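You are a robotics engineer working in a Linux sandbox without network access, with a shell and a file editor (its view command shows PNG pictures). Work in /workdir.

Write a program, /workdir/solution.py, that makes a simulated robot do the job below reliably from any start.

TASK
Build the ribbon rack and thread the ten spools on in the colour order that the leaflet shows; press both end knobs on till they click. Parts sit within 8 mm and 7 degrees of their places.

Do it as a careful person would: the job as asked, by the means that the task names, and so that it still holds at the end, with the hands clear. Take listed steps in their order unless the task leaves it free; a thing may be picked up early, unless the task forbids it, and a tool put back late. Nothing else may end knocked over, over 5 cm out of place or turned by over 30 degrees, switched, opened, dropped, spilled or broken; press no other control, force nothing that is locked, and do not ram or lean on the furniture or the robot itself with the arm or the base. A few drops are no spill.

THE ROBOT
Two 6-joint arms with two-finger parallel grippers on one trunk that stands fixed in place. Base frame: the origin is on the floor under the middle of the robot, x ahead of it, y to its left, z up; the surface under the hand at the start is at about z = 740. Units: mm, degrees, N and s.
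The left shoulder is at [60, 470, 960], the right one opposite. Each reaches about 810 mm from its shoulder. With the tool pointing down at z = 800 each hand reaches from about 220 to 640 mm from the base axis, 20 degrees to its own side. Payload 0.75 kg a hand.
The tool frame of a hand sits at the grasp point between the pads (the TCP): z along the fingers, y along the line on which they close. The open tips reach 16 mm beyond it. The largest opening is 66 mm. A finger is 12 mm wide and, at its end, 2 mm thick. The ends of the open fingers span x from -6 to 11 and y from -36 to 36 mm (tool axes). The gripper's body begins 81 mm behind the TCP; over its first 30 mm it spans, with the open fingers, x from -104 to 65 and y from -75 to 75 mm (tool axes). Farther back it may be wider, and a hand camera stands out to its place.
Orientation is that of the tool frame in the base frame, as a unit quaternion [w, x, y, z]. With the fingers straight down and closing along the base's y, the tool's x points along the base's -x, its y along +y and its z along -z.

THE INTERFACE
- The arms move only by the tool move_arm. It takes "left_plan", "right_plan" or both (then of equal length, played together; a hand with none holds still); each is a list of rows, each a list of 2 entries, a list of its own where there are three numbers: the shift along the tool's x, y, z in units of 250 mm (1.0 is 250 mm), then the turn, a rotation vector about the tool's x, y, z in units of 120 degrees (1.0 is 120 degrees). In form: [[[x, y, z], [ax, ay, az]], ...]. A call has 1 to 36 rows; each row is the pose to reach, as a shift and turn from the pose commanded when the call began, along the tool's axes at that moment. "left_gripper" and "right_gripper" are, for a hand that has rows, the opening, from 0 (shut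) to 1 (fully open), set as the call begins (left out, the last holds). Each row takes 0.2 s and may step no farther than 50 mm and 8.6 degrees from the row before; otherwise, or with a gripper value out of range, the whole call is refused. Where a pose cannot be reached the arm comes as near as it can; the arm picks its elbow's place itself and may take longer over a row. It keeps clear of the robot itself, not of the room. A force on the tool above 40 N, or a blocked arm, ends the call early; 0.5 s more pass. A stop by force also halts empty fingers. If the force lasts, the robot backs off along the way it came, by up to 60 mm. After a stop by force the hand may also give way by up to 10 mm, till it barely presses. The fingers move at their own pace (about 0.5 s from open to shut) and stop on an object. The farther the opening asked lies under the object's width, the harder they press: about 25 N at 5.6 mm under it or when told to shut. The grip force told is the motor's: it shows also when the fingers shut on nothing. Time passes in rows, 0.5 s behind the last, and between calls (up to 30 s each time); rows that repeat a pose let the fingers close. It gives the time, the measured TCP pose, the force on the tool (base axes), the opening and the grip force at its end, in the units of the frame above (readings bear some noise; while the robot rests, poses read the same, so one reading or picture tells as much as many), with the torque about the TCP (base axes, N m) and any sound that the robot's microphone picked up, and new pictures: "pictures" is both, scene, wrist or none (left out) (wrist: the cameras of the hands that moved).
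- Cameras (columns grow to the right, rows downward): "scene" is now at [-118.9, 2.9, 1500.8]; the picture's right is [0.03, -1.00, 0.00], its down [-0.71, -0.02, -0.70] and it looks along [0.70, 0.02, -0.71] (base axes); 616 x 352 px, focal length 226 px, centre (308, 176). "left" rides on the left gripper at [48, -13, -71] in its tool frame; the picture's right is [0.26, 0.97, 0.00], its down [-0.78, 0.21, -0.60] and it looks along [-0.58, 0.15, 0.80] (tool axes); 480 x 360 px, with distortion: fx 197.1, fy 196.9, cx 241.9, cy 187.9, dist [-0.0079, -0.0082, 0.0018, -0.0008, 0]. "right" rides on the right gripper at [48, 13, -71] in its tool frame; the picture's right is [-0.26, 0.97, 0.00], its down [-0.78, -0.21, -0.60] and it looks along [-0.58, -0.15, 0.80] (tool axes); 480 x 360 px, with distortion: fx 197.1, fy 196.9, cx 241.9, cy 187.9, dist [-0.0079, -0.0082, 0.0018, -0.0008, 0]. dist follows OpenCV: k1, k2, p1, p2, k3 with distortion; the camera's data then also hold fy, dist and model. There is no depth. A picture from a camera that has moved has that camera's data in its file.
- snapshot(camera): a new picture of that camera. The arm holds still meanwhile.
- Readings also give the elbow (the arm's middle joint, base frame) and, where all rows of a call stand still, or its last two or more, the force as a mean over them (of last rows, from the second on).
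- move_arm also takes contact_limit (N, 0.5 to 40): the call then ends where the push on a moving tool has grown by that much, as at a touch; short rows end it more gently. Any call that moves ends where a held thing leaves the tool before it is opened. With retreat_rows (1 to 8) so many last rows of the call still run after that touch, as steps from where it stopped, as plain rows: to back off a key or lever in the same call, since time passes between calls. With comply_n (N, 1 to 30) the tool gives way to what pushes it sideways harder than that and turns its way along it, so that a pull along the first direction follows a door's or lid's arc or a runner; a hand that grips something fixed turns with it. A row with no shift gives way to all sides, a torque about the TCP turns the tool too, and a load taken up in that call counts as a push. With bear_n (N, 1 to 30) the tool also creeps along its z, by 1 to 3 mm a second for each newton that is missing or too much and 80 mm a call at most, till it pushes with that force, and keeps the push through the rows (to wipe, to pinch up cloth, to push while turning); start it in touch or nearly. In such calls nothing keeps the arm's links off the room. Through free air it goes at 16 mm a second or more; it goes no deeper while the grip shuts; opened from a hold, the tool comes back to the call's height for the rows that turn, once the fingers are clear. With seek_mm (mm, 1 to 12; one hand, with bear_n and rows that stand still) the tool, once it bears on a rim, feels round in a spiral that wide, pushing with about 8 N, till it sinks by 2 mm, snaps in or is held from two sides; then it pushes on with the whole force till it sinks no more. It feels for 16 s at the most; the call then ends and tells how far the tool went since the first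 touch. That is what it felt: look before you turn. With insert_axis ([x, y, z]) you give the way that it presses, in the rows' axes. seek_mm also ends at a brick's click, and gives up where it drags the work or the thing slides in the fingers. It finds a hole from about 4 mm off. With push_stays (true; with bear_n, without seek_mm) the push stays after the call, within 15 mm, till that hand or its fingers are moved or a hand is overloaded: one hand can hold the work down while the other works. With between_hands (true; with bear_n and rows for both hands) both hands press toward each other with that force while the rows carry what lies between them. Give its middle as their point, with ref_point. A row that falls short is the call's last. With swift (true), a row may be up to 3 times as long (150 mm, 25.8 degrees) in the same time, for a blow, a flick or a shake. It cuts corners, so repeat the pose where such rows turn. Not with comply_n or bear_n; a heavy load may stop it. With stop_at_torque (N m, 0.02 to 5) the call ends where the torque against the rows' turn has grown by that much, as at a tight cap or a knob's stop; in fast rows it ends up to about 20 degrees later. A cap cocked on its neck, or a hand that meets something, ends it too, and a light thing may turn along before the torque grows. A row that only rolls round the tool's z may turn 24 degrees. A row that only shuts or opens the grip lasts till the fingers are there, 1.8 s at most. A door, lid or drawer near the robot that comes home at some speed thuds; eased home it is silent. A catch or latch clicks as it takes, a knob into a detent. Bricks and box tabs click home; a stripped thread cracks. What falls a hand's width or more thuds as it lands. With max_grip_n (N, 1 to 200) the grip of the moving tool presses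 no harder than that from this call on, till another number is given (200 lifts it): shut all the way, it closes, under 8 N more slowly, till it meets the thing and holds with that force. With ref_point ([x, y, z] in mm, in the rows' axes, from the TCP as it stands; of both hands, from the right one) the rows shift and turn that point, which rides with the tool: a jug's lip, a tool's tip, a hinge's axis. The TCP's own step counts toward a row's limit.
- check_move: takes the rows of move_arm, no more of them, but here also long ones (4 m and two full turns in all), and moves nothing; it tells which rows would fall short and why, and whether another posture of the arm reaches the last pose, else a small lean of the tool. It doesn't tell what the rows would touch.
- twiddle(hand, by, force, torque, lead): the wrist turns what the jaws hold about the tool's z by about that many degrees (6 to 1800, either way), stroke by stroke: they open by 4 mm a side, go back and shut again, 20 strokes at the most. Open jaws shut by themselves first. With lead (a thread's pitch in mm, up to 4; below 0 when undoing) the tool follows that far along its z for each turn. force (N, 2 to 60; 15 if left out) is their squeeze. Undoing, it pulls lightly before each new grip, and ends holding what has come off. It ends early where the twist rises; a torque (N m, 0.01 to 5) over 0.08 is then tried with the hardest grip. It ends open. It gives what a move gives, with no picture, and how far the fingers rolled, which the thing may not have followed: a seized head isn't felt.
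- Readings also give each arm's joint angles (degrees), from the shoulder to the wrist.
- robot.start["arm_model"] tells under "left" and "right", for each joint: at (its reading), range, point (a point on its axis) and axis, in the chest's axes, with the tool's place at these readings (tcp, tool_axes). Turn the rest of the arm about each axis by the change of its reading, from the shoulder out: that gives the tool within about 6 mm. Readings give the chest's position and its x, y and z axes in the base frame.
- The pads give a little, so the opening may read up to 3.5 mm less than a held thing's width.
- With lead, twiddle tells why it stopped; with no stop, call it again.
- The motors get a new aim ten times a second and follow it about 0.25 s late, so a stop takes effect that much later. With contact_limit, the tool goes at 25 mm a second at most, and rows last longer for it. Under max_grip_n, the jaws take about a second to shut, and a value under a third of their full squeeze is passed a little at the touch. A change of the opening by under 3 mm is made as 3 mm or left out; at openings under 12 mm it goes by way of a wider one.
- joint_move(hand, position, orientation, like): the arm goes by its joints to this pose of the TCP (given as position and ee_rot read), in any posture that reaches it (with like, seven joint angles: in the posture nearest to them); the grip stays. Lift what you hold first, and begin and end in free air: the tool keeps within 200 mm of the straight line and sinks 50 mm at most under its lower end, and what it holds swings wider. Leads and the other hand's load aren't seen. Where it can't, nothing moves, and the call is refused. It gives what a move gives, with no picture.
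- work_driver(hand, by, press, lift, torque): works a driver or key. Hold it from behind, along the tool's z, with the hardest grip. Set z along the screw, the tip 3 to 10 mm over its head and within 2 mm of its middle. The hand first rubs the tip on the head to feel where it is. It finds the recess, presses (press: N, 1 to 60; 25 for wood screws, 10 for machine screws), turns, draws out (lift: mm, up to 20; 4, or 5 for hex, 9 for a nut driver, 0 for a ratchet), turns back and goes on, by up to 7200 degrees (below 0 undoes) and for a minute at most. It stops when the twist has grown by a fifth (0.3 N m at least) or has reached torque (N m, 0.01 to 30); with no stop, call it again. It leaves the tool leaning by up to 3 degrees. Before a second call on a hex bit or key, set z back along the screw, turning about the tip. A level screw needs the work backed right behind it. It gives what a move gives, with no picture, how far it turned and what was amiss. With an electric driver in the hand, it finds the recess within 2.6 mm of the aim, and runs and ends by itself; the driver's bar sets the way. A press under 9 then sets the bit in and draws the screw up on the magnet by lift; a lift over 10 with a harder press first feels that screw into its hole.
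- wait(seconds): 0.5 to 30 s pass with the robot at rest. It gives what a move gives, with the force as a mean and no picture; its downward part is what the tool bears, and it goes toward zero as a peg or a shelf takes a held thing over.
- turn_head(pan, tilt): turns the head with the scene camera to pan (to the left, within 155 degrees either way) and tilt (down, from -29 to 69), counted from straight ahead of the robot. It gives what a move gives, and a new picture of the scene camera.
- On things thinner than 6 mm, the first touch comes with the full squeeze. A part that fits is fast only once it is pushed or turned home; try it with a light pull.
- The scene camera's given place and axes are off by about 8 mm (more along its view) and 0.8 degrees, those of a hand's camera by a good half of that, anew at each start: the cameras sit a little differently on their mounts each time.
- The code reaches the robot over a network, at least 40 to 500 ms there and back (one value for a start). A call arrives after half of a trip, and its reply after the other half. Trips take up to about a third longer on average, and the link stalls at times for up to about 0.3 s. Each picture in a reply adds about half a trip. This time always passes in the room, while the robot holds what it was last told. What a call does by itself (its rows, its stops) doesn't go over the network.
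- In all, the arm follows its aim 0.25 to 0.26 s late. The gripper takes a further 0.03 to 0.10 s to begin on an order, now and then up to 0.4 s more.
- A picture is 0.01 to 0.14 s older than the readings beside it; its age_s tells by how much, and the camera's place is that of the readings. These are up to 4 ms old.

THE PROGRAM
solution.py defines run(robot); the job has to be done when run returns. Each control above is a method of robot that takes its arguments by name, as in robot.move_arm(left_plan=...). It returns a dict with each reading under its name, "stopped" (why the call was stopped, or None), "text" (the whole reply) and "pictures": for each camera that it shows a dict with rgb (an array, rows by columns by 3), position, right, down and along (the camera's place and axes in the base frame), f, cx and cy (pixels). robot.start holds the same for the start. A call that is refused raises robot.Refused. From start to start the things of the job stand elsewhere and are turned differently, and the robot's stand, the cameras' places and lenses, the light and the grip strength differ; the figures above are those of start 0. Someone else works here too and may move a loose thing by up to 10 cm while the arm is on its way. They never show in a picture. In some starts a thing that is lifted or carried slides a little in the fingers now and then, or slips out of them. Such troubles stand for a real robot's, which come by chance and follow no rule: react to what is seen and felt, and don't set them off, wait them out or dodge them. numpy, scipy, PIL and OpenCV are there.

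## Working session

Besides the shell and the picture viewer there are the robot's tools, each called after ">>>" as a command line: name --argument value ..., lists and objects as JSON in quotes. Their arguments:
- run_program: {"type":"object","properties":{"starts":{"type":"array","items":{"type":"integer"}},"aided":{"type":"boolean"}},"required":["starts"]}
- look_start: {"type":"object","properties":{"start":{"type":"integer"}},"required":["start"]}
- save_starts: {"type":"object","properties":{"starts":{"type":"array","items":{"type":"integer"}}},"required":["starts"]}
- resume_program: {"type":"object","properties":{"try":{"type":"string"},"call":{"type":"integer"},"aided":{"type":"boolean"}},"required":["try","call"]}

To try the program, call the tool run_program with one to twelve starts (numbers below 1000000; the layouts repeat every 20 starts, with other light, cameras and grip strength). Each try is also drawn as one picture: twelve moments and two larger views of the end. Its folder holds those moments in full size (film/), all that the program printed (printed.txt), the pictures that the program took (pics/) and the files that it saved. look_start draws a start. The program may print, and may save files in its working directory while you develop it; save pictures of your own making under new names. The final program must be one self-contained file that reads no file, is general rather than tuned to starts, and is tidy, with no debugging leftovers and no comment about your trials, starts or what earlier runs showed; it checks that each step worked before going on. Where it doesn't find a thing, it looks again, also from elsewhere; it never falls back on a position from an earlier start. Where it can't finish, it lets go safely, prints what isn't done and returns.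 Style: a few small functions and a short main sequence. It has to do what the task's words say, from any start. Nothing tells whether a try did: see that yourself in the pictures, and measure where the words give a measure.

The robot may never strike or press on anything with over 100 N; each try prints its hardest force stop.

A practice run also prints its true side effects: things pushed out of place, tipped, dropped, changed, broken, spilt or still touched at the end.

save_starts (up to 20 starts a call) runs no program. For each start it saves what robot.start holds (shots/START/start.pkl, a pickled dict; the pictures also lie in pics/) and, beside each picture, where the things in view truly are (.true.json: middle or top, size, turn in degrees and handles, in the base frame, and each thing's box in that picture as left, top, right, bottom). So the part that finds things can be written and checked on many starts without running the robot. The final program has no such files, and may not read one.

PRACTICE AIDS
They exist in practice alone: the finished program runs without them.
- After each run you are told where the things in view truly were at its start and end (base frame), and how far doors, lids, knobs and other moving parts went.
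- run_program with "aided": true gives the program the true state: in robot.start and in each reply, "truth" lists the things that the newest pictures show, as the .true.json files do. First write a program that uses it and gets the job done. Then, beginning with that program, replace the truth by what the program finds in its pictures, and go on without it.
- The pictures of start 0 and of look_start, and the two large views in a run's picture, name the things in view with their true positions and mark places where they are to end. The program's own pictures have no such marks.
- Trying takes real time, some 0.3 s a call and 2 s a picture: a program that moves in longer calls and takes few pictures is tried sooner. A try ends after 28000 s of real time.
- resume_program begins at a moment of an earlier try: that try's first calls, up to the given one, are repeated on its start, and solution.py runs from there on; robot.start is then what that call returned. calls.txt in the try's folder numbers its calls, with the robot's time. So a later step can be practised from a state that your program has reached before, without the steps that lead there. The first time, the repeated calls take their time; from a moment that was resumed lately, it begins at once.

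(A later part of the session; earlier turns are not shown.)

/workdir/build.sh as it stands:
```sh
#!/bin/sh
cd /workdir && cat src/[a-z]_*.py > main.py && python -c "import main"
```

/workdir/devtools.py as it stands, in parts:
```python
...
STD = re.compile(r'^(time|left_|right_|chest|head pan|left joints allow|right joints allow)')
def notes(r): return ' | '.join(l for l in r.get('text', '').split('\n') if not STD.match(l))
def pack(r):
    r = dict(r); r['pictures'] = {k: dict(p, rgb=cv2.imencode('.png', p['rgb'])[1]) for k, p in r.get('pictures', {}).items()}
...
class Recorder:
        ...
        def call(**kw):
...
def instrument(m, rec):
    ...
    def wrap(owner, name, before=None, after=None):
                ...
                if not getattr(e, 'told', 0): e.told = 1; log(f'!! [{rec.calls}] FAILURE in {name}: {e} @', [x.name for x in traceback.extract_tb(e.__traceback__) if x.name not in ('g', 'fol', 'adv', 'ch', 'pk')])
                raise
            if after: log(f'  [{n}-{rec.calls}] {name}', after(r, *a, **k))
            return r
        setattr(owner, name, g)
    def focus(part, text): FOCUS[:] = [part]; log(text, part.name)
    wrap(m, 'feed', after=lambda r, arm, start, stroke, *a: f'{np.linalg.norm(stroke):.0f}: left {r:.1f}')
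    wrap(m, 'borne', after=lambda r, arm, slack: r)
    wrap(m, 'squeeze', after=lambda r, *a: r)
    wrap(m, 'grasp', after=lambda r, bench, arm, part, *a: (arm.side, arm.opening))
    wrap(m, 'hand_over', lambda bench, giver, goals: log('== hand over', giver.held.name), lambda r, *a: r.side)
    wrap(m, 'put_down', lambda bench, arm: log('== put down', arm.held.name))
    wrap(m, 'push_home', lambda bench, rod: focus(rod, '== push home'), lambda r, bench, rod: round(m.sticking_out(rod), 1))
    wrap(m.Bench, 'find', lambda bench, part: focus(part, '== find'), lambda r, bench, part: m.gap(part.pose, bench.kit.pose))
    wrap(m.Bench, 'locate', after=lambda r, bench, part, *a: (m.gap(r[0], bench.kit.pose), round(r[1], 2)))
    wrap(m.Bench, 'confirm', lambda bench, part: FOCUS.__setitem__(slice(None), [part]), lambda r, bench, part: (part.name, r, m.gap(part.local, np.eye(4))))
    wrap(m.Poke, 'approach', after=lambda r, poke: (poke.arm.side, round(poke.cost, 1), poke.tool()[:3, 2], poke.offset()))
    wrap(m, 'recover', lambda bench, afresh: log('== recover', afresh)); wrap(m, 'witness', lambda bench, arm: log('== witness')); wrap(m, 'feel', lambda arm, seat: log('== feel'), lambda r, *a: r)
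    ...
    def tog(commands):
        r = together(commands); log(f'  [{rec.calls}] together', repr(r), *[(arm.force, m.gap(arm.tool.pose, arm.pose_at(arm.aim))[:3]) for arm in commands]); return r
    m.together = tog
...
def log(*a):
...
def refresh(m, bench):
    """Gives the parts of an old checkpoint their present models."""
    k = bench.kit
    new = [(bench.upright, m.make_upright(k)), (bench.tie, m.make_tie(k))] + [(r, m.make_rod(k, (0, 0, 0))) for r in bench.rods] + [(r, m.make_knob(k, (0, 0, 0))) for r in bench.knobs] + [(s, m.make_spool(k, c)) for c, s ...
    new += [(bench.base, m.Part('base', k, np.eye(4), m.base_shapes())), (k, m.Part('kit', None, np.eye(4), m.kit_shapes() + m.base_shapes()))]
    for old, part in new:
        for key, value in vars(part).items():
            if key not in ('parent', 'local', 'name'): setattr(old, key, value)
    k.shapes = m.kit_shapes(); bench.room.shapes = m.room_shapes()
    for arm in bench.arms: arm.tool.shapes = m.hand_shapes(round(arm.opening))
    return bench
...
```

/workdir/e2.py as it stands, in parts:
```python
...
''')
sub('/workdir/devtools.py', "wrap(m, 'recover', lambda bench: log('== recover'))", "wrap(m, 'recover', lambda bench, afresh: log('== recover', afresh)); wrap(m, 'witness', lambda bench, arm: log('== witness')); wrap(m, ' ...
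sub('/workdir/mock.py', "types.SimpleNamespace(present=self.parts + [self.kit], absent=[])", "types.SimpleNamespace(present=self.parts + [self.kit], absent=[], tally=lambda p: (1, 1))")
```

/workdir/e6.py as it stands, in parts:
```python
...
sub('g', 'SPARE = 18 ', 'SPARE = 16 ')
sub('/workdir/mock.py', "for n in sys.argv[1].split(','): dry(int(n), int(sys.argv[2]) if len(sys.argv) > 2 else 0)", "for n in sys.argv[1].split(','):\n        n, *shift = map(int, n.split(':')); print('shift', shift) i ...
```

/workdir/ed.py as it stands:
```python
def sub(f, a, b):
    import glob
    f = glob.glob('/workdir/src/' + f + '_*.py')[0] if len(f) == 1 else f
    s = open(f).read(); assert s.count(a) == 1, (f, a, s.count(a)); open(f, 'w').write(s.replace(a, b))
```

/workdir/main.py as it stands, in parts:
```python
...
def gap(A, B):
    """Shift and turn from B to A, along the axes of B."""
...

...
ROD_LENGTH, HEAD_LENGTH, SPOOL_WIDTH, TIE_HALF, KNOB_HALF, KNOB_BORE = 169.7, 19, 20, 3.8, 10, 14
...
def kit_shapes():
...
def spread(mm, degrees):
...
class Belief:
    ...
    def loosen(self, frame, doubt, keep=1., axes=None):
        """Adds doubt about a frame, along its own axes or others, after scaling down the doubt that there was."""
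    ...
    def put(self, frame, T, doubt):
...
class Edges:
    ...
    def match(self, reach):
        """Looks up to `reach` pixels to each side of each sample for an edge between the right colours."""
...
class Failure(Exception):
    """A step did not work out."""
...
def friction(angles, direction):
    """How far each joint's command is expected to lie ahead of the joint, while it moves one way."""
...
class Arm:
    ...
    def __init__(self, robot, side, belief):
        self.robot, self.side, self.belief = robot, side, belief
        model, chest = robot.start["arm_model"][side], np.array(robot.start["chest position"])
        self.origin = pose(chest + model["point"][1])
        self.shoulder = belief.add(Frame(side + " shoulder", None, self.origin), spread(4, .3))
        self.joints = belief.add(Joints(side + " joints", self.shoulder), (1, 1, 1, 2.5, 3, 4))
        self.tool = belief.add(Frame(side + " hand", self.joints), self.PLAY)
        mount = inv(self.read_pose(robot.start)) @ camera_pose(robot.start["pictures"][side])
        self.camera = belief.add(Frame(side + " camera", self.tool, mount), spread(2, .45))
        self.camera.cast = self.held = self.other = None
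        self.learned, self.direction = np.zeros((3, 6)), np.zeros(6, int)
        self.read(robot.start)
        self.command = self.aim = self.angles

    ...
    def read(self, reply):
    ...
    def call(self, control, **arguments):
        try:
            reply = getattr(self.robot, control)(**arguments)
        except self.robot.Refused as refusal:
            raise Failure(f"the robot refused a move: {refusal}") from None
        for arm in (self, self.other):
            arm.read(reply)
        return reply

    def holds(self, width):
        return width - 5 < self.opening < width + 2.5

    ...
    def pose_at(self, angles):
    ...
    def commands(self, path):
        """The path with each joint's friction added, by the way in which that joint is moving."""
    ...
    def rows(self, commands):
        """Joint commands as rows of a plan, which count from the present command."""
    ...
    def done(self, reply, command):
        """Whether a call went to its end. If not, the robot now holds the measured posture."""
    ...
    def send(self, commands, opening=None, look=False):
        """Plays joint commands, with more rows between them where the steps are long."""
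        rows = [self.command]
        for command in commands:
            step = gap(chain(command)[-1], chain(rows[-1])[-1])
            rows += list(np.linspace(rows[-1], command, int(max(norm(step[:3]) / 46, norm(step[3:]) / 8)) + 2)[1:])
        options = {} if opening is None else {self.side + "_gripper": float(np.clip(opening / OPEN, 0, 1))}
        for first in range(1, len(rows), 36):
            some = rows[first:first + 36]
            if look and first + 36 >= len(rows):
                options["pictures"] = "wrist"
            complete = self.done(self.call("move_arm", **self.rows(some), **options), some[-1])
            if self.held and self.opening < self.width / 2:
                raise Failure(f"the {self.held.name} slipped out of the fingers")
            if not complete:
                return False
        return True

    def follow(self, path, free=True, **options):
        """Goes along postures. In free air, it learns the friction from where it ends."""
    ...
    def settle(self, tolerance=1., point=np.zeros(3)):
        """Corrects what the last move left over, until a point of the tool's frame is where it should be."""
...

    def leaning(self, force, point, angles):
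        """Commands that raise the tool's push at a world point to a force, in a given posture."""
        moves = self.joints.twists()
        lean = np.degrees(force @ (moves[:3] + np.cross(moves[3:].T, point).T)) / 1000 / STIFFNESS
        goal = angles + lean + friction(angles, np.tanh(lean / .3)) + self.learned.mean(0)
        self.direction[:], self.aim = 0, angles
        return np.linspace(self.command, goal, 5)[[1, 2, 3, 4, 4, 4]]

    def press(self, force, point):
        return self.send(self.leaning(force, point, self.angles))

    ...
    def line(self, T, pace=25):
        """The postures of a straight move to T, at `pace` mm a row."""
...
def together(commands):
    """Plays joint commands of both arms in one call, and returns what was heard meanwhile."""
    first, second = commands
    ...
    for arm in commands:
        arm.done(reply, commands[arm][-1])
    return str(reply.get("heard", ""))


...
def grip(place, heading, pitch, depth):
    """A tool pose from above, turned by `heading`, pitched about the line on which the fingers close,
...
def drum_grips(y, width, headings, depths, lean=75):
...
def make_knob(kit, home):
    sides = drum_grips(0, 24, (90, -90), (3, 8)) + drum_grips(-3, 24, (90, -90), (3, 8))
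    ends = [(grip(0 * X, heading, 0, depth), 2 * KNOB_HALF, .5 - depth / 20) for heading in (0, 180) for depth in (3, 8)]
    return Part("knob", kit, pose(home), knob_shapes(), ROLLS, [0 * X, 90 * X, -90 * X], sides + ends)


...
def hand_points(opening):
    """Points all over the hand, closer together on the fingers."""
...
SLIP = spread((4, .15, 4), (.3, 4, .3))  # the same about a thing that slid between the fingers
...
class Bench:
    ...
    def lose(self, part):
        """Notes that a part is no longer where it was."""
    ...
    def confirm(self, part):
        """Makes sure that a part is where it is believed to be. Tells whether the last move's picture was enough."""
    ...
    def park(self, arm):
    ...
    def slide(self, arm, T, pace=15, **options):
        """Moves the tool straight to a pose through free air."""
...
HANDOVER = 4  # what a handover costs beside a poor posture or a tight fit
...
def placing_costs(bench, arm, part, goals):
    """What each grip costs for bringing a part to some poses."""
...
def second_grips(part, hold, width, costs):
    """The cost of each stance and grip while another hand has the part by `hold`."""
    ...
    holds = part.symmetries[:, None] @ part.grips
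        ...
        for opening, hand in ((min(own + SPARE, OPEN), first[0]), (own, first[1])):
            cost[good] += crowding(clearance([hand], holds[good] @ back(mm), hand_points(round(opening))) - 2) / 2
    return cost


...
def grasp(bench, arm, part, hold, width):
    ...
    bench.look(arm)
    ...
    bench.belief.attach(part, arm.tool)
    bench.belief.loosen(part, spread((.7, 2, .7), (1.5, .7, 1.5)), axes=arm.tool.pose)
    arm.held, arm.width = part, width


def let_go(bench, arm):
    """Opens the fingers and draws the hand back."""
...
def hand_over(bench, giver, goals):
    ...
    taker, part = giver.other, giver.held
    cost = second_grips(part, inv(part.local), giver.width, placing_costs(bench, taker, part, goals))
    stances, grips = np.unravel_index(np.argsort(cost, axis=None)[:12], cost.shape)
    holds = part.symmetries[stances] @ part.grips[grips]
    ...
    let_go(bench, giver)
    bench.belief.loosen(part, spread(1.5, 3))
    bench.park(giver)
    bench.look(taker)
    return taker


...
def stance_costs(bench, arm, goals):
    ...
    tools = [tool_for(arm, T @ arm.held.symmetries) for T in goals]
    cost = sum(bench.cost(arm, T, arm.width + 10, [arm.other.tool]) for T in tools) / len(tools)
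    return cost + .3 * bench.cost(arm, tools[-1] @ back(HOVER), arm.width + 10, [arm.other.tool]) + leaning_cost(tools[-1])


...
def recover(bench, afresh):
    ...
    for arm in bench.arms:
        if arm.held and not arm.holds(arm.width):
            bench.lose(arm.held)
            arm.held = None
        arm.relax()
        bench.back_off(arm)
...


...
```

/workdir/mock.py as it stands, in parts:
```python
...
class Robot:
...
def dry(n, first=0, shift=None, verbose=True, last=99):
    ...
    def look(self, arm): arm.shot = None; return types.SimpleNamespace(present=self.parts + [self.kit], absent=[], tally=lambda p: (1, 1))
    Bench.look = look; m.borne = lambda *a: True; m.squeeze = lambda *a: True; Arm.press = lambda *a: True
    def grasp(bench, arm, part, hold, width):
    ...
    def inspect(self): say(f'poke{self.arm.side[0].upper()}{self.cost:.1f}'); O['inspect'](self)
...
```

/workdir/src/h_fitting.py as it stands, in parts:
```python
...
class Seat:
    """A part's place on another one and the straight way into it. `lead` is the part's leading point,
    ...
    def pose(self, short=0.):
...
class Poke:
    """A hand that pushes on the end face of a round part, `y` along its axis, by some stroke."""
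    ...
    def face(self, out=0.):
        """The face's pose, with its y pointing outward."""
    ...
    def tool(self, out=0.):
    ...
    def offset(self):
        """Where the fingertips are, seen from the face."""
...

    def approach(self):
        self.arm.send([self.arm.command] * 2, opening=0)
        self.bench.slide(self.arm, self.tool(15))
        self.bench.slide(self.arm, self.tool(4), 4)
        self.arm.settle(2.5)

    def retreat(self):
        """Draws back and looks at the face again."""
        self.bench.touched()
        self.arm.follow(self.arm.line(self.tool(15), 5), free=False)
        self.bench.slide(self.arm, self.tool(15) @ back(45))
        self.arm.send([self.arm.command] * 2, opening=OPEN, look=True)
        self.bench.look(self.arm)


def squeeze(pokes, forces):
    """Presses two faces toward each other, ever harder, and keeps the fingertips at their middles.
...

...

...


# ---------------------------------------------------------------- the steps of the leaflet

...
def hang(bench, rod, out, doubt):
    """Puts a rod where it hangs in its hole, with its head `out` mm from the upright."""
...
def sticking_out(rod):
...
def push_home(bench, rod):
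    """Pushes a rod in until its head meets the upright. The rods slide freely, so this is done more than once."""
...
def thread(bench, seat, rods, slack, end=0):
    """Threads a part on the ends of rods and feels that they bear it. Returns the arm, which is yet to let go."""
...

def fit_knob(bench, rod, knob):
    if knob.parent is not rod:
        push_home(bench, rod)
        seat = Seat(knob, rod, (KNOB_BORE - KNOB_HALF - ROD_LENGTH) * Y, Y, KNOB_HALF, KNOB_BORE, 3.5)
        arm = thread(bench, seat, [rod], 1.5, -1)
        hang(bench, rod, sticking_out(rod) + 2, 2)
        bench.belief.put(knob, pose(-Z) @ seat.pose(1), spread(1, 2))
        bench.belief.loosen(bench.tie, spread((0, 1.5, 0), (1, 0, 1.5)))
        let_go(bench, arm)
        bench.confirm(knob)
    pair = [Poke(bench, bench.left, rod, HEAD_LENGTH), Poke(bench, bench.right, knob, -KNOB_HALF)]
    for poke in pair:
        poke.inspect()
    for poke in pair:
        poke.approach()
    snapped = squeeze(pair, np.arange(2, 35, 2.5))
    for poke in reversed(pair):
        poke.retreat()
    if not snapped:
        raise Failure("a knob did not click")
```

```bash
cd /workdir; cat > e7.py <<'E'
from ed import sub
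# squeeze
sub('d', '''    def leaning(self, force, point, angles):
        """Commands that raise the tool's push at a world point to a force, in a given posture."""
''', '''    def leaning(self, force, point, angles, moving=False):
        """Commands that raise the tool's push at a world point to a force, in a given posture.
        Unless the joints are to be moving, their friction helps them to hold still."""
''')
sub('d', 'friction(angles, np.tanh(lean / .3)) + self.learned.mean(0)', 'friction(angles, moving * np.tanh(lean / .3)) + self.learned[1:].mean(0)')
sub('d', 'self.leaning(force, point, self.angles))', 'self.leaning(force, point, self.angles, moving=True))')
sub('d', '''        for arm in (self, self.other):
            arm.read(reply)
        return reply
''', '''        for arm in (self, self.other):
            arm.read(reply)
            arm.snaps += any(sound in str(reply.get("heard")) for sound in ("snap", "click"))
        return reply
''')
sub('d', 'self.learned, self.direction = np.zeros((3, 6)), np.zeros(6, int)', 'self.learned, self.direction, self.snaps = np.zeros((3, 6)), np.zeros(6, int), 0')
sub('d', '''    """Plays joint commands of both arms in one call, and returns what was heard meanwhile."""''', '''    """Plays joint commands of both arms in one call."""''')
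sub('d', '''        arm.done(reply, commands[arm][-1])
    return str(reply.get("heard", ""))
''', '''        arm.done(reply, commands[arm][-1])
''')
sub('d', 'return width - 5 < self.opening < width + 2.5', 'return width - 5 < self.opening < width + 1.6')
sub('d', '''            complete = self.done(self.call("move_arm", **self.rows(some), **options), some[-1])
            if self.held and self.opening < self.width / 2:
                raise Failure(f"the {self.held.name} slipped out of the fingers")
''', '''            reply = self.call("move_arm", **self.rows(some), **options)
            complete = self.done(reply, some[-1])
            if self.held and (self.opening < self.width / 2 or "left the tool" in str(reply["stopped"])):
                self.dropped, self.held = self.held, None
                raise Failure(f"the {self.dropped.name} slipped out of the fingers")
''')
sub('d', 'self.camera.cast = self.held = self.other = None', 'self.camera.cast = self.held = self.dropped = self.other = None')
sub('z', '''        if arm.held and not arm.holds(arm.width):
            bench.lose(arm.held)
            arm.held = None
''', '''        if arm.dropped:
            bench.lose(arm.dropped)
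            arm.dropped = None
''')
sub('h', '''    def approach(self):
        self.arm.send([self.arm.command] * 2, opening=0)
        self.bench.slide(self.arm, self.tool(15))
        self.bench.slide(self.arm, self.tool(4), 4)
        self.arm.settle(2.5)
''', '''    def approach(self):
        self.arm.send([self.arm.command] * 2, opening=0)
        self.bench.slide(self.arm, self.tool(15))
        self.bench.slide(self.arm, self.tool(4), 4)
        self.arm.settle(2)

    def push(self, depth):
        """Moves the fingertips on to some depth beyond the face."""
        self.arm.follow(self.arm.line(self.tool(-depth), 3), free=False)

    def leaning(self, force, angles):
        return self.arm.leaning(-force * self.face()[:3, 1], self.face()[:3, 3], angles)
''')
a = open('src/h_fitting.py').read()
i, j = a.index('def squeeze('), a.index('# ---------------------------------------------------------------- the steps of the leaflet')
a = a[:i] + '''def squeeze(pusher, anvil):
    """One hand pushes ever harder while the other holds still against it, until something snaps or a fingertip slides."""
    stand, snaps = anvil.arm.angles, anvil.arm.snaps

    def lean(force):
        together({pusher.arm: pusher.leaning(force + 2, pusher.arm.angles), anvil.arm: anvil.leaning(force, stand)})

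    for force in np.arange(0, 34, 2.5):
        lean(force)
        if anvil.arm.snaps > snaps or max(norm(poke.offset()[::2]) for poke in (pusher, anvil)) > 9:
            break
    lean(force / 2)
    lean(0)


''' + a[j:]
i = a.index('def fit_knob')
a = a[:i] + '''def fit_knob(bench, rod, knob):
    if knob.parent is not rod:
        push_home(bench, rod)
        seat = Seat(knob, rod, (KNOB_BORE - KNOB_HALF - ROD_LENGTH) * Y, Y, KNOB_HALF, KNOB_BORE, 3.5)
        knob.snaps = bench.left.snaps
        arm = thread(bench, seat, [rod], 1.5, -1)
        hang(bench, rod, sticking_out(rod) + 2, 2)
        bench.belief.put(knob, pose(-Z) @ seat.pose(1), spread(1, 2))
        bench.belief.loosen(bench.tie, spread((0, 1.5, 0), (1, 0, 1.5)))
        let_go(bench, arm)
        bench.confirm(knob)


def press_knob(bench, rod, knob):
    """Backs the knob with one hand and presses the rod into it with the other."""
    if bench.left.snaps == knob.snaps:
        pusher, anvil = Poke(bench, bench.left, rod, HEAD_LENGTH, 6), Poke(bench, bench.right, knob, -KNOB_HALF, 5)
        bench.park(pusher.arm)
        anvil.inspect()
        anvil.approach()
        anvil.push(5.5 - sticking_out(rod))
        hang(bench, rod, 5, 2.5)
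        pusher.inspect()
        pusher.approach()
        pusher.push(-1)
        squeeze(pusher, anvil)
        hang(bench, rod, 3, 2)
        bench.belief.loosen(knob, spread(1, 2))
        bench.belief.loosen(bench.tie, spread((0, 2, 0), (1, 0, 2)))
        anvil.retreat()
        pusher.retreat()
    if bench.left.snaps == knob.snaps:
        raise Failure("a knob did not click")
    push_home(bench, rod)
'''
a = a.replace('''        bench.confirm(knob)


def press_knob''', '''    bench.confirm(knob)
    press_knob(bench, rod, knob)


def press_knob''')
open('src/h_fitting.py', 'w').write(a)
# handover
sub('g', '''hand_points(round(opening))) - 2) / 2''', '''hand_points(round(opening))) - 4) / 2''')
sub('g', '''spread((.7, 2, .7), (1.5, .7, 1.5)), axes=arm.tool.pose)''', '''spread((.7, 1, .7), (.8, .7, .8)), axes=arm.tool.pose)''')
sub('g', '''    bench.belief.loosen(part, spread(1.5, 3))
    bench.park(giver)
''', '''    bench.belief.loosen(part, SLIP / 3, axes=taker.tool.pose)
    bench.park(giver)
''')
sub('g', '''    cost = second_grips(part, inv(part.local), giver.width, placing_costs(bench, taker, part, goals))
''', '''    placing = placing_costs(bench, taker, part, goals)
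    if goals and placing.min() >= 3 * HANDOVER:  # only the giver can place it, so it has to come back
        first = placing_costs(bench, giver, part, goals)
        placing = part.costs / 3 + [second_grips(part, *grip, first).min() for grip in zip(part.grips, part.widths)]
    cost = second_grips(part, inv(part.local), giver.width, placing)
''')
sub('g', '''    cost = sum(bench.cost(arm, T, arm.width + 10, [arm.other.tool]) for T in tools) / len(tools)
''', '''    cost = sum(bench.cost(arm, T, arm.width + 7, [arm.other.tool]) for T in tools) / len(tools)
''')
sub('e', '''    sides = drum_grips(0, 24, (90, -90), (3, 8)) + drum_grips(-3, 24, (90, -90), (3, 8))
    ends = [(grip(0 * X, heading, 0, depth), 2 * KNOB_HALF, .5 - depth / 20) for heading in (0, 180) for depth in (3, 8)]''',
'''    sides = drum_grips(0, 24, (90, -90), (2, 5.5)) + drum_grips(-3, 24, (90, -90), (2, 5.5))
    ends = [(grip(0 * X, heading, 0, depth), 2 * KNOB_HALF, .5 - depth / 20) for heading in (0, 180) for depth in (3, 7)]''')
sub('/workdir/devtools.py', "    wrap(m, 'squeeze', after=lambda r, *a: r)\n", """    pair = []
    wrap(m, 'squeeze', lambda *a: pair.__setitem__(slice(None), a), lambda r, a, b: a.arm.snaps)
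""")
sub('/workdir/devtools.py', "log(f'  [{rec.calls}] together', repr(r), *[(arm.force, m.gap(arm.tool.pose, arm.pose_at(arm.aim))[:3]) for arm in commands])", "log(f'  [{rec.calls}] together', *[f'F {p.arm.force} at {p.offset().round(1)}' for p in pair])")
sub('/workdir/devtools.py', "    k.shapes = m.kit_shapes();", "    for arm in bench.arms: vars(arm).setdefault('snaps', 0); vars(arm).setdefault('dropped', None)\n    for knob in bench.knobs: vars(knob).setdefault('snaps', 0)\n    k.shapes = m.kit_shapes();")
sub('/workdir/mock.py', "m.squeeze = lambda *a: True;", "m.squeeze = lambda a, b: setattr(bench.left, 'snaps', bench.left.snaps + 1);")
sub('/workdir/devtools.py', "def notes(r): return ' | '.join(l for l in r.get('text', '').split('\\n') if not STD.match(l))", "def notes(r): return ' | '.join(l for l in r.get('text', '').split('\\n') if not STD.match(l) and not l.startswith('stops so far'))")
E
python e7.py; ./build.sh; export OMP_NUM_THREADS=1; (timeout 570 python mock.py 15,9,17,1 13 > view/m1.txt 2>&1 &  timeout 570 python mock.py 5,0,19,12,14 13 > view/m2.txt 2>&1; wait); cat view/m1.txt view/m2.txt | cut -c1-170; ls runs/035_start5/ck_step* | tail -7
```

```text
15 tie bar pokeL0.8 pokeL0.8 L:w32,z[0.0.-1.] stinf R:w7.6,z[0.10.7-0.7] stinf L:w7.6,z[0.-1.-0.1] st0.2 (21s)
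15 far knob pokeL0.8 L:w24,z[0.0.3-1.] st0.7 pokeR2.9 pokeL0.8 pokeL0.8 (7s)
15 near knob pokeL0.8 L:w24,z[-0.0.3-1.] st0.3 pokeR2.1 pokeL0.8 pokeL0.8 (8s)
15 calls 136
9 tie bar pokeL0.8 pokeL0.8 L:w7.6,z[0.0.-1.] stinf R:w7.6,z[-0.1.-0.3] st1.6 (4s)
9 far knob pokeL0.8 L:w20,z[-0.30.-1.] stinf R:w24,z[-0.21.-0.2] st0.7 pokeR2.9 pokeL0.8 pokeL0.8 (7s)
9 near knob pokeL0.8 L:w24,z[-0.-0.3-1.] st0.7 pokeR2.1 pokeL0.8 pokeL0.8 (7s)
9 calls 135
17 tie bar pokeL0.8 pokeL0.8 L:w7.6,z[0.-0.-1.] stinf R:w7.6,z[-0.60.7-0.4] st1.1 (4s)
17 far knob pokeL0.8 L:w20,z[-0.30.-1.] stinf R:w24,z[0.21.-0.1] st0.3 pokeR2.3 pokeL0.8 pokeL0.8 (8s)
17 near knob pokeL0.8 L:w24,z[0.-0.3-1.] st2.2 pokeR2.1 pokeL0.8 pokeL0.8 (7s)
17 calls 138
1 tie bar pokeL0.8 pokeL0.8 L:w7.6,z[0.-0.-1.] stinf R:w7.6,z[0.11.0.] st0.3 (7s)
1 far knob pokeL0.8 R:w24,z[-0.0.5-0.9] st0.1 pokeR2.1 pokeL0.8 pokeL0.8 (7s)
1 near knob pokeL0.8 L:w24,z[0.-0.3-1.] st2.0 pokeR2.1 pokeL0.8 pokeL0.8 (8s)
1 calls 127
5 tie bar pokeL0.8 pokeL0.8 L:w7.6,z[-0.20.-1.] st0.1 (4s)
5 far knob pokeL0.8 L:w24,z[0.0.3-1.] st0.9 pokeR7.7 pokeL0.8 pokeL0.8 (6s)
5 near knob pokeL0.8 L:w24,z[-0.0.3-1.] st0.3 pokeR2.2 pokeL0.8 pokeL0.8 (8s)
5 calls 120
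0 tie bar pokeL0.8 pokeL0.8 L:w7.6,z[-0.20.3-0.9] st0.5 (5s)
0 far knob pokeL0.8 L:w20,z[-0.30.-1.] stinf R:w24,z[0.30.9-0.3] st0.3 pokeR2.1 pokeL0.8 pokeL0.8 (12s)
0 near knob pokeL0.8 L:w24,z[0.-0.-1.] st0.8 pokeR2.1 pokeL0.8 pokeL0.8 (8s)
0 calls 125
19 tie bar pokeL0.8 pokeL0.8 L:w7.6,z[0.3-0.-0.9] stinf R:w7.6,z[-0.10.9-0.5] st0.2 (6s)
19 far knob pokeL0.8 L:w20,z[-0.30.-1.] stinf R:w24,z[0.30.9-0.3] st0.2 pokeR2.1 pokeL0.8 pokeL0.8 (12s)
19 near knob pokeL0.8 L:w24,z[0.-0.3-1.] st1.4 pokeR2.1 pokeL0.8 pokeL0.8 (8s)
19 calls 135
12 tie bar pokeL0.8 pokeL0.8 L:w7.6,z[0.1-0.3-0.9] stinf R:w7.6,z[-0.10.9-0.3] st0.2 (6s)
12 far knob pokeL0.8 L:w20,z[-0.30.-1.] stinf R:w24,z[0.30.9-0.3] st0.3 pokeR2.1 pokeL0.8 pokeL0.8 (11s)
12 near knob pokeL0.8 L:w24,z[-0.-0.3-1.] st1.0 pokeR2.1 pokeL0.8 pokeL0.8 (7s)
12 calls 135
14 tie bar pokeL0.8 pokeL0.8 L:w7.6,z[-0.2-0.-1.] stinf R:w7.6,z[-0.10.9-0.3] st0.8 (4s)
14 far knob pokeL0.8 L:w20,z[-0.30.-1.] stinf R:w24,z[0.21.-0.1] st0.3 pokeR2.3 pokeL0.8 pokeL0.8 (8s)
14 near knob pokeL0.8 L:w24,z[0.-0.3-1.] st2.2 pokeR2.1 pokeL0.8 pokeL0.8 (7s)
14 calls 137
runs/035_start5/ck_step393.pkl
runs/035_start5/ck_step419.pkl
runs/035_start5/ck_step447.pkl
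runs/035_start5/ck_step506.pkl
runs/035_start5/ck_step554.pkl
runs/035_start5/ck_step576.pkl
runs/035_start5/ck_step597.pkl
```

```bash
cd /workdir && ls && cat build.sh && wc -l src/*.py main.py && cat full.py && ls runs | tail -20
```

```text
__pycache__
armdata.pkl
ba.pkl
base0.py
build.sh
crop.py
dev.py
dev_knob.py
dev_rods.py
devtools.py
e1.py
e2.py
e3.py
e4.py
e5.py
e6.py
e7.py
ed.py
fingers.pkl
fsets.pkl
full.py
main.py
mock.py
pics
playback.py
plot.py
pnp0.py
poses0.pkl
replay.py
rods.py
runs
shots
show.sh
solution.py
src
start0
t1.py
t10.py
t11.py
t12.py
t13.py
t14.py
t15.py
t16.py
t17.py
t18.py
t19.py
t2.py
t2.txt
t20.py
t21.py
t22.py
t23.py
t3.py
t30.py
t31.py
t32.py
t33.py
t34.py
t35.py
t36.py
t37.py
t38.py
t39.py
t4.py
t40.py
t41.py
t42.py
t43.py
t44.py
t45.py
t5.py
t6.py
t7.py
t8.py
t9.py
tile.py
tints.py
view
vis0.py
#!/bin/sh
cd /workdir && cat src/[a-z]_*.py > main.py && python -c "import main"
   301 src/a_shapes.py
   105 src/b_belief.py
   312 src/c_vision.py
   240 src/d_arm.py
   101 src/e_parts.py
   255 src/f_bench.py
   197 src/g_handling.py
   374 src/h_fitting.py
    86 src/z_main.py
  1971 main.py
  3942 total
import sys; sys.path.insert(0, '/workdir')
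from devtools import *
import main as m
def run(robot):
    rec = Recorder(robot); instrument(m, rec)
    m.run(rec)
    log('END', rec.calls, rec.reply['time'])
026_start0
027_start0
028_start0
029_start0
030_start0
031_start0
031_start8
032_start0
033_start0
033_start1
033_start17
033_start19
033_start5
033_start9
035_start0
035_start15
035_start17
035_start19
035_start5
035_start9
```

```bash
cd /workdir && cat src/h_fitting.py src/z_main.py
```

```text
# ---------------------------------------------------------------- leading parts in

def sideways(way):
    """Unit vectors across a way: a zero one first, then up, down and to both sides."""
    up = unit(np.cross(way, X)) * np.sign(np.cross(way, X) @ (0, .1, 1))
    return np.array([0 * up, up, -up, np.cross(way, up), np.cross(up, way)])


class Seat:
    """A part's place on another one and the straight way into it. `lead` is the part's leading point,
    which meets the way's mouth `depth` mm before the place and may be `play` mm off to go in.
    A part with wide holes may `lean` by some degrees on its way."""

    def __init__(self, part, parent, place, way, lead, depth, play, lean=0):
        self.part, self.parent, self.local, self.lean = part, parent, pose(place), turned(X, lean)
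        self.way, self.lead, self.depth, self.play = way, lead * way, depth, play

    def pose(self, short=0.):
        return self.parent.pose @ self.local @ pose(-short * self.way)

    def goals(self, end=0):
        """The part's poses before the mouth and `end` mm short of the place."""
        return [self.pose(short) @ self.lean for short in (self.depth + 20, end)]

    def stance(self):
        """The symmetric stance that the part is nearest to."""
        stances = self.lean @ self.part.symmetries
        return stances[np.trace(inv(self.pose() @ stances) @ self.part.pose, axis1=1, axis2=2).argmax()]

    def error(self):
        """How far the part's leading point is short of its place and to the side of its way, and the part's tilt."""
        T = inv(self.pose()) @ self.part.pose @ inv(self.stance())
        shift = (T @ (*self.lead, 1))[:3] - self.lead
        return -shift @ self.way, norm(np.cross(shift, self.way)), angle(T[:3, :3] @ self.way, self.way)

    def direction(self):
        return self.pose()[:3, :3] @ self.way

    def mouth(self):
        return (self.pose(self.depth) @ (*self.lead, 1))[:3]


def advance(arm, seat, end, shift=0 * X, look=False):
    """Moves the held part along its way until it is `end` mm short of its seat. Tells whether it got there."""
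    start, stance = seat.error()[0], seat.stance()
    shorts = np.linspace(start, end, int(abs(start - end) / 4) + 2)[1:]
    path = arm.angles_for(np.array([tool_for(arm, pose(shift) @ seat.pose(short) @ stance) for short in shorts]))
    arm.follow(path, min(start, end) > seat.depth, look=look)
    return seat.error()[0] < end + 4


def feel(arm, seat):
    """Slides the held part around on the rim that it has met, ever wider. Returns the shift at which it sank in."""
    rim, across = seat.error()[0], sideways(seat.direction())[1::2]
    for k in range(14):
        shift = seat.play * (.35 + k / 12) * np.array([np.cos(1.25 * k), np.sin(1.25 * k)]) @ across
        advance(arm, seat, rim - 6, shift)
        if seat.error()[0] < rim - 3.3:
            return shift


def creep(arm, seat, end):
    """Moves the held part past the mouth of its way in short steps. Tells whether it got in."""
    shift, start = 0 * X, seat.depth + 5
    for short in np.linspace(start, end, round((start - end) / max(seat.play, 2.7)) + 1):
        if short < seat.error()[0] and not advance(arm, seat, short, shift):
            shift = feel(arm, seat)
            if shift is None:
                return False
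    return True


def enter(bench, arm, seat):
    """Aims the held part at the mouth of its way and leads it in. After a miss it backs off and aims anew."""
    lead_in = min(12, .6 * seat.depth)
    for _ in range(3):
        for clear in (13, 8):
            advance(arm, seat, seat.depth + clear, look=True)
            watch(bench, arm)
        entered = creep(arm, seat, seat.depth - lead_in)
        bench.touched()
        if entered:
            bench.belief.loosen(seat.part, SLIP / 4, axes=arm.tool.pose)
            watch(bench, arm)
            if seat.error()[0] < seat.depth - lead_in / 2:
                return
        advance(arm, seat, seat.depth + 25, look=True)
        bench.look(arm)
        witness(bench, arm)
    raise Failure(f"the {seat.part.name} does not go in")


def feed(arm, start, stroke, mouth, step=11):
    """Moves the tool from a pose by a stroke, in short steps. Where it catches, it backs off and tries
    again, tilted a little about the mouth of the way. Returns how much of the stroke is left."""
    way, distance = unit(stroke), norm(stroke)
    done = (arm.tool.pose - start)[:3, 3] @ way
    for side in np.vstack([1.2 * sideways(way), 2.6 * sideways(way)[1:]]):
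        tilt = pose(mouth, np.cross(side, way)) @ pose(-mouth)
        gain = stride = 0
        while done < distance - 2.5 and gain >= stride / 2:
            stride = min(step, distance - done)
            arm.follow(arm.line(tilt @ pose((done + stride) * way) @ start, 4), free=False)
            gain = (arm.tool.pose - start)[:3, 3] @ way - done
            done += gain
        if done > distance - 4:
            break
        done -= 3
        arm.follow(arm.line(pose(done * way) @ start, 2), free=False)
    return distance - done


def insert(bench, seat, end):
    """Leads a part into its way until it is `end` mm short of its seat. Returns the arm, which still holds it."""
    arm = bring(bench, seat.part, seat.goals(end))
    enter(bench, arm, seat)
    short = seat.error()[0]
    feed(arm, tool_for(arm, seat.pose(short) @ seat.stance()), (short - end) * seat.direction(), seat.mouth())
    bench.touched()
    return arm


def withdraw(bench, arm, seat, reason):
    """Takes the held part out of its way again."""
    bench.belief.loosen(seat.part, SLIP, axes=arm.tool.pose)
    advance(arm, seat, seat.depth + 20, look=True)
    bench.look(arm)
    raise Failure(f"the {seat.part.name} {reason}")


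def deposit(bench, arm, seat):
    """Eases off, and notes that the held part now rests in its way."""
    arm.relax()
    T = seat.pose(seat.error()[0])
    bench.belief.attach(seat.part, seat.parent)
    bench.belief.put(seat.part, T, spread(1, 1))


def borne(arm, slack):
    """Lowers the held part and tells whether it came to rest on something, within some slack."""
    start = arm.tool.pose
    arm.follow(arm.line(pose(-(slack + 10) * Z) @ start, 3), free=False)
    sunk = start[2, 3] - arm.tool.pose[2, 3]
    arm.follow(arm.line(pose(-slack / 2 * Z) @ start, 3), free=False)
    return sunk < slack + 6.5


# ---------------------------------------------------------------- pushing with the fingertips

@functools.cache
def pokes():
    """Tool poses in which the shut fingertips touch the origin from the side of +y, and their costs."""
    turns = np.array(list(itertools.product(range(0, 360, 10), (0, 15, 30, 40, 50, 60), range(0, 360, 30))))
    poses = turned(Y, turns[:, 0]) @ turned(X, 90 + turns[:, 1]) @ turned(Z, turns[:, 2])
    tips = np.array(list(itertools.product(FINGER[0][1], (-2, 2), [TIP])))
    weights = np.exp(-placed(poses, tips)[..., 1])
    return poses @ pose(-weights @ tips / weights.sum(1, keepdims=True)), (turns[:, 1] / 60) ** 2


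class Poke:
    """A hand that pushes on the end face of a round part, `y` along its axis, by some stroke."""

    def __init__(self, bench, arm, part, y, stroke=0.):
        self.bench, self.arm, self.part, self.end = bench, arm, part, pose(y * Y, (y < 0) * 180 * Z)
        poses, cost = pokes()
        cost = cost + leaning_cost(self.face() @ poses)
        for out, hover, opening in ((0, 0, 0), (-stroke, 0, 0), (15, 0, 0), (15, 45, OPEN)):
            good = np.isfinite(cost)
            tools = self.face(out) @ poses[good] @ back(hover)
            cost[good] += bench.cost(arm, tools, opening, [arm.other.tool] + [part] * (not hover))
        self.cost, self.hand = cost.min(), poses[cost.argmin()]

    def face(self, out=0.):
        """The face's pose, with its y pointing outward."""
        return self.part.pose @ self.end @ pose(out * Y)

    def tool(self, out=0.):
        return self.face(out) @ self.hand

    def offset(self):
        """Where the fingertips are, seen from the face."""
        return gap(self.arm.tool.pose @ inv(self.hand), self.face())[:3]

    def inspect(self):
        """Looks at the face through open fingers."""
        best(np.array([self.cost]))
        self.bench.travel(self.arm, self.arm.angles_for(self.tool(15) @ back(45)), opening=OPEN, look=True)
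        if not self.bench.confirm(self.part):
            self.bench.travel(self.arm, self.arm.angles_for(self.tool(15) @ back(45)))

    def approach(self):
        self.arm.send([self.arm.command] * 2, opening=0)
        self.bench.slide(self.arm, self.tool(15))
        self.bench.slide(self.arm, self.tool(4), 4)
        self.arm.settle(2)

    def push(self, depth):
        """Moves the fingertips on to some depth beyond the face."""
        self.arm.follow(self.arm.line(self.tool(-depth), 3), free=False)

    def leaning(self, force, angles):
        return self.arm.leaning(-force * self.face()[:3, 1], self.face()[:3, 3], angles)

    def retreat(self):
        """Draws back and looks at the face again."""
        self.bench.touched()
        self.arm.follow(self.arm.line(self.tool(15), 5), free=False)
        self.bench.slide(self.arm, self.tool(15) @ back(45))
        self.arm.send([self.arm.command] * 2, opening=OPEN, look=True)
        self.bench.look(self.arm)


def squeeze(pusher, anvil):
    """One hand pushes ever harder while the other holds still against it, until something snaps or a fingertip slides."""
    stand, snaps = anvil.arm.angles, anvil.arm.snaps

    def lean(force):
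        together({pusher.arm: pusher.leaning(force + 2, pusher.arm.angles), anvil.arm: anvil.leaning(force, stand)})

    for force in np.arange(0, 34, 2.5):
        lean(force)
        if anvil.arm.snaps > snaps or max(norm(poke.offset()[::2]) for poke in (pusher, anvil)) > 9:
            break
    lean(force / 2)
    lean(0)


# ---------------------------------------------------------------- the steps of the leaflet

def fit_upright(bench):
    seat = Seat(bench.upright, bench.base, SLOT_FLOOR * Z, -Z, 0, BASE_TOP - SLOT_FLOOR, 2)
    arm = insert(bench, seat, 0)
    arm.press(6 * seat.direction(), bench.upright.middle())
    if seat.error()[0] > 4:
        withdraw(bench, arm, seat, "jams in the slot")
    deposit(bench, arm, seat)
    let_go(bench, arm)
    bench.confirm(bench.upright)
    if seat.error()[0] > 3 or seat.error()[2] > 2.5:
        raise Failure("the upright is not down in its slot")


def hang(bench, rod, out, doubt):
    """Puts a rod where it hangs in its hole, with its head `out` mm from the upright."""
    pivot = bench.upright.pose @ pose((np.sign(rod.local[0, 3]) * HOLES[1], 0, HOLE_HEIGHT))
    droop, tilt = (1.7, .4) if rod.threaded else (.7, .9)
    bench.belief.put(rod, pivot @ turned(X, droop) @ pose((UPRIGHT_HALF + max(out, 0)) * Y), spread(.1, .01))
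    bench.belief.loosen(rod, spread((.1, doubt, .2), (tilt, 0, tilt)), axes=pivot)


def sticking_out(rod):
    return rod.local[1, 3] - UPRIGHT_HALF


def push_home(bench, rod):
    """Pushes a rod in until its head meets the upright. The rods slide freely, so this is done more than once."""
    arm = bench.left
    if arm.held:
        hand_over(bench, arm, [])
    bench.park(arm.other)
    bench.belief.loosen(rod, spread((0, 3, 0), 0))
    poke = Poke(bench, arm, rod, HEAD_LENGTH, sticking_out(rod))
    poke.inspect()
    if sticking_out(rod) > 1:
        poke.approach()
        start = poke.tool(4)
        hang(bench, rod, 0, 0)
        left = feed(arm, start, (poke.tool() - start)[:3, 3], rod.pose[:3, 3] - 60 * rod.pose[:3, 1])
        arm.press(-3 * poke.face()[:3, 1], poke.face()[:3, 3])
        arm.relax()
        hang(bench, rod, left - 2, 1.5)
        poke.retreat()
    if sticking_out(rod) > 3:
        raise Failure("a rod does not go all the way in")


def fit_rod(bench, rod, x):
    if rod.parent is not bench.upright:
        seat = Seat(rod, bench.upright, (x, UPRIGHT_HALF, HOLE_HEIGHT), -Y, ROD_LENGTH, ROD_LENGTH, 2.7)
        arm = insert(bench, seat, 72)
        if seat.error()[0] > ROD_LENGTH - 25:
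            withdraw(bench, arm, seat, "catches in its hole")
        deposit(bench, arm, seat)
        let_go(bench, arm)
        bench.confirm(rod)
    push_home(bench, rod)


def shove(bench, rod, end):
    """Allows for a rod and its spools having been pushed along by something that came to `end` mm from its head."""
    hang(bench, rod, sticking_out(rod) + .7, 2)
    for spool in reversed(rod.threaded):
        middle = min(-spool.local[1, 3], end - SPOOL_WIDTH / 2)
        bench.belief.put(spool, rod.pose @ pose((0, -middle, -3.3)), spread((.3, 1.5, .2), (2, .1, 2)))
        end = middle - SPOOL_WIDTH / 2


def thread(bench, seat, rods, slack, end=0):
    """Threads a part on the ends of rods and feels that they bear it. Returns the arm, which is yet to let go."""
    arm = insert(bench, seat, end)
    if seat.error()[0] > 7 or not borne(arm, slack):
        for rod in rods:
            hang(bench, rod, sticking_out(rod) + seat.depth / 2, seat.depth / 2)
        withdraw(bench, arm, seat, "missed the rod")
    deposit(bench, arm, seat)
    return arm


def fit_spool(bench, rod, spool):
    if spool.parent is not rod:
        if sticking_out(rod) > 6:
            push_home(bench, rod)
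        arm = thread(bench, Seat(spool, rod, (18 - ROD_LENGTH) * Y, Y, SPOOL_WIDTH / 2, 28, 5), [rod], 3.3)
        rod.threaded.append(spool)
        shove(bench, rod, ROD_LENGTH)
        let_go(bench, arm)
    bench.confirm(spool)


def fit_tie(bench):
    if bench.tie.parent is not bench.upright:
        for rod in bench.rods:
            push_home(bench, rod)
        tips = np.mean([(rod.local @ (0, -ROD_LENGTH, 0, 1))[:3] for rod in bench.rods], axis=0)
        depth = KNOB_BORE + 2 * TIE_HALF + 1
        seats = [Seat(bench.tie, bench.upright, tips + (depth - TIE_HALF) * Y, Y, TIE_HALF, depth, 3.5, lean)
                 for lean in (0, -7, 7, -12, 12)]
        seat = min(seats, key=lambda seat: 20 * abs(seat.lean[1, 2]) + min(
            placing_costs(bench, arm, bench.tie, seat.goals()).min() for arm in bench.arms))
        arm = thread(bench, seat, bench.rods, 1.8)
        for rod in bench.rods:
            shove(bench, rod, ROD_LENGTH - depth + seat.error()[0])
        bench.belief.put(bench.tie, pose(-1.8 * Z) @ bench.tie.pose, spread(1, 1.5))
        let_go(bench, arm)
    bench.confirm(bench.tie)


def fit_knob(bench, rod, knob):
    if knob.parent is not rod:
        push_home(bench, rod)
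        seat = Seat(knob, rod, (KNOB_BORE - KNOB_HALF - ROD_LENGTH) * Y, Y, KNOB_HALF, KNOB_BORE, 3.5)
        knob.snaps = bench.left.snaps
        arm = thread(bench, seat, [rod], 1.5, -1)
        hang(bench, rod, sticking_out(rod) + 2, 2)
        bench.belief.put(knob, pose(-Z) @ seat.pose(1), spread(1, 2))
        bench.belief.loosen(bench.tie, spread((0, 1.5, 0), (1, 0, 1.5)))
        let_go(bench, arm)
    bench.confirm(knob)
    press_knob(bench, rod, knob)


def press_knob(bench, rod, knob):
    """Backs the knob with one hand and presses the rod into it with the other."""
    if bench.left.snaps == knob.snaps:
        pusher, anvil = Poke(bench, bench.left, rod, HEAD_LENGTH, 6), Poke(bench, bench.right, knob, -KNOB_HALF, 5)
        bench.park(pusher.arm)
        anvil.inspect()
        anvil.approach()
        anvil.push(5.5 - sticking_out(rod))
        hang(bench, rod, 5, 2.5)
        pusher.inspect()
        pusher.approach()
        pusher.push(-1)
        squeeze(pusher, anvil)
        hang(bench, rod, 3, 2)
        bench.belief.loosen(knob, spread(1, 2))
        bench.belief.loosen(bench.tie, spread((0, 2, 0), (1, 0, 2)))
        anvil.retreat()
        pusher.retreat()
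    if bench.left.snaps == knob.snaps:
        raise Failure("a knob did not click")
    push_home(bench, rod)


# ---------------------------------------------------------------- the job

ATTEMPTS = 7


def survey(bench):
    """Finds the kit and calibrates both arms on it."""
    for arm in bench.arms:
        arm.synchronise()
        arm.follow(arm.glide([PARKED]))
    bench.find_kit()
    for arm, spots in ((bench.right, [(-90, -200), (-20, -270), (-100, -230)]),
                       (bench.left, [(-60, -20), (-90, 130), (30, 140), (-20, 170)])):
        bench.park(arm.other)
        bench.pictures, lines = [], []
        for spot in spots:
            fit = bench.view(arm, bench.at(*spot, 10), 310, lines, room=90)
        if bench.kit not in fit.present:
            raise Failure("the kit is not to be seen")


def recover(bench, afresh):
    """After a failure: notes what has left the fingers, and takes both hands out of the way.
    To start afresh, a held part is laid down."""
    for arm in bench.arms:
        if arm.dropped:
            bench.lose(arm.dropped)
            arm.dropped = None
        arm.relax()
        bench.back_off(arm)
        if arm.held and afresh:
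            put_down(bench, arm)
    bench.touched()


def attempt(bench, step, *arguments):
    """Tries a step a few times, each after finding whatever has gone astray."""
    for failures in range(ATTEMPTS):
        try:
            if failures:
                recover(bench, afresh=failures % 2 == 0)
            for part in bench.parts:
                if not part.shapes and step is not survey:
                    bench.find(part)
            return step(bench, *arguments)
        except Failure as failure:
            if failures == ATTEMPTS - 1:
                raise
            print(f"Trying again: {failure}.")


def leaflet(bench):
    """The steps in their order: what each is called, its function and that function's arguments."""
    far, near = bench.rods
    steps = [("finding the kit", survey), ("upright", fit_upright),
             ("far rod", fit_rod, far, HOLES[1]), ("near rod", fit_rod, near, HOLES[0])]
    for colours in COLOUR_ORDER:
        steps += [(colour + " spool", fit_spool, rod, bench.spools[colour]) for rod, colour in zip((near, far), colours)]
    steps += [("tie bar", fit_tie), ("far knob", fit_knob, far, bench.knobs[0]), ("near knob", fit_knob, near, bench.knobs[1])]
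    return steps


def clear_hands(bench):
    for _ in range(3):
        try:
            recover(bench, afresh=True)
            for arm in bench.arms:
                bench.park(arm)
            return
        except Failure as failure:
            print(f"The hands are not clear yet: {failure}.")


def run(robot):
    bench = Bench(robot)
    steps = leaflet(bench)
    try:
        while steps:
            attempt(bench, *steps[0][1:])
            steps.pop(0)
        print("The rack is built.")
    except Failure as failure:
        print(f"Stopped, since {failure}. Not done: {', '.join(step[0] for step in steps)}.")
    clear_hands(bench)
```

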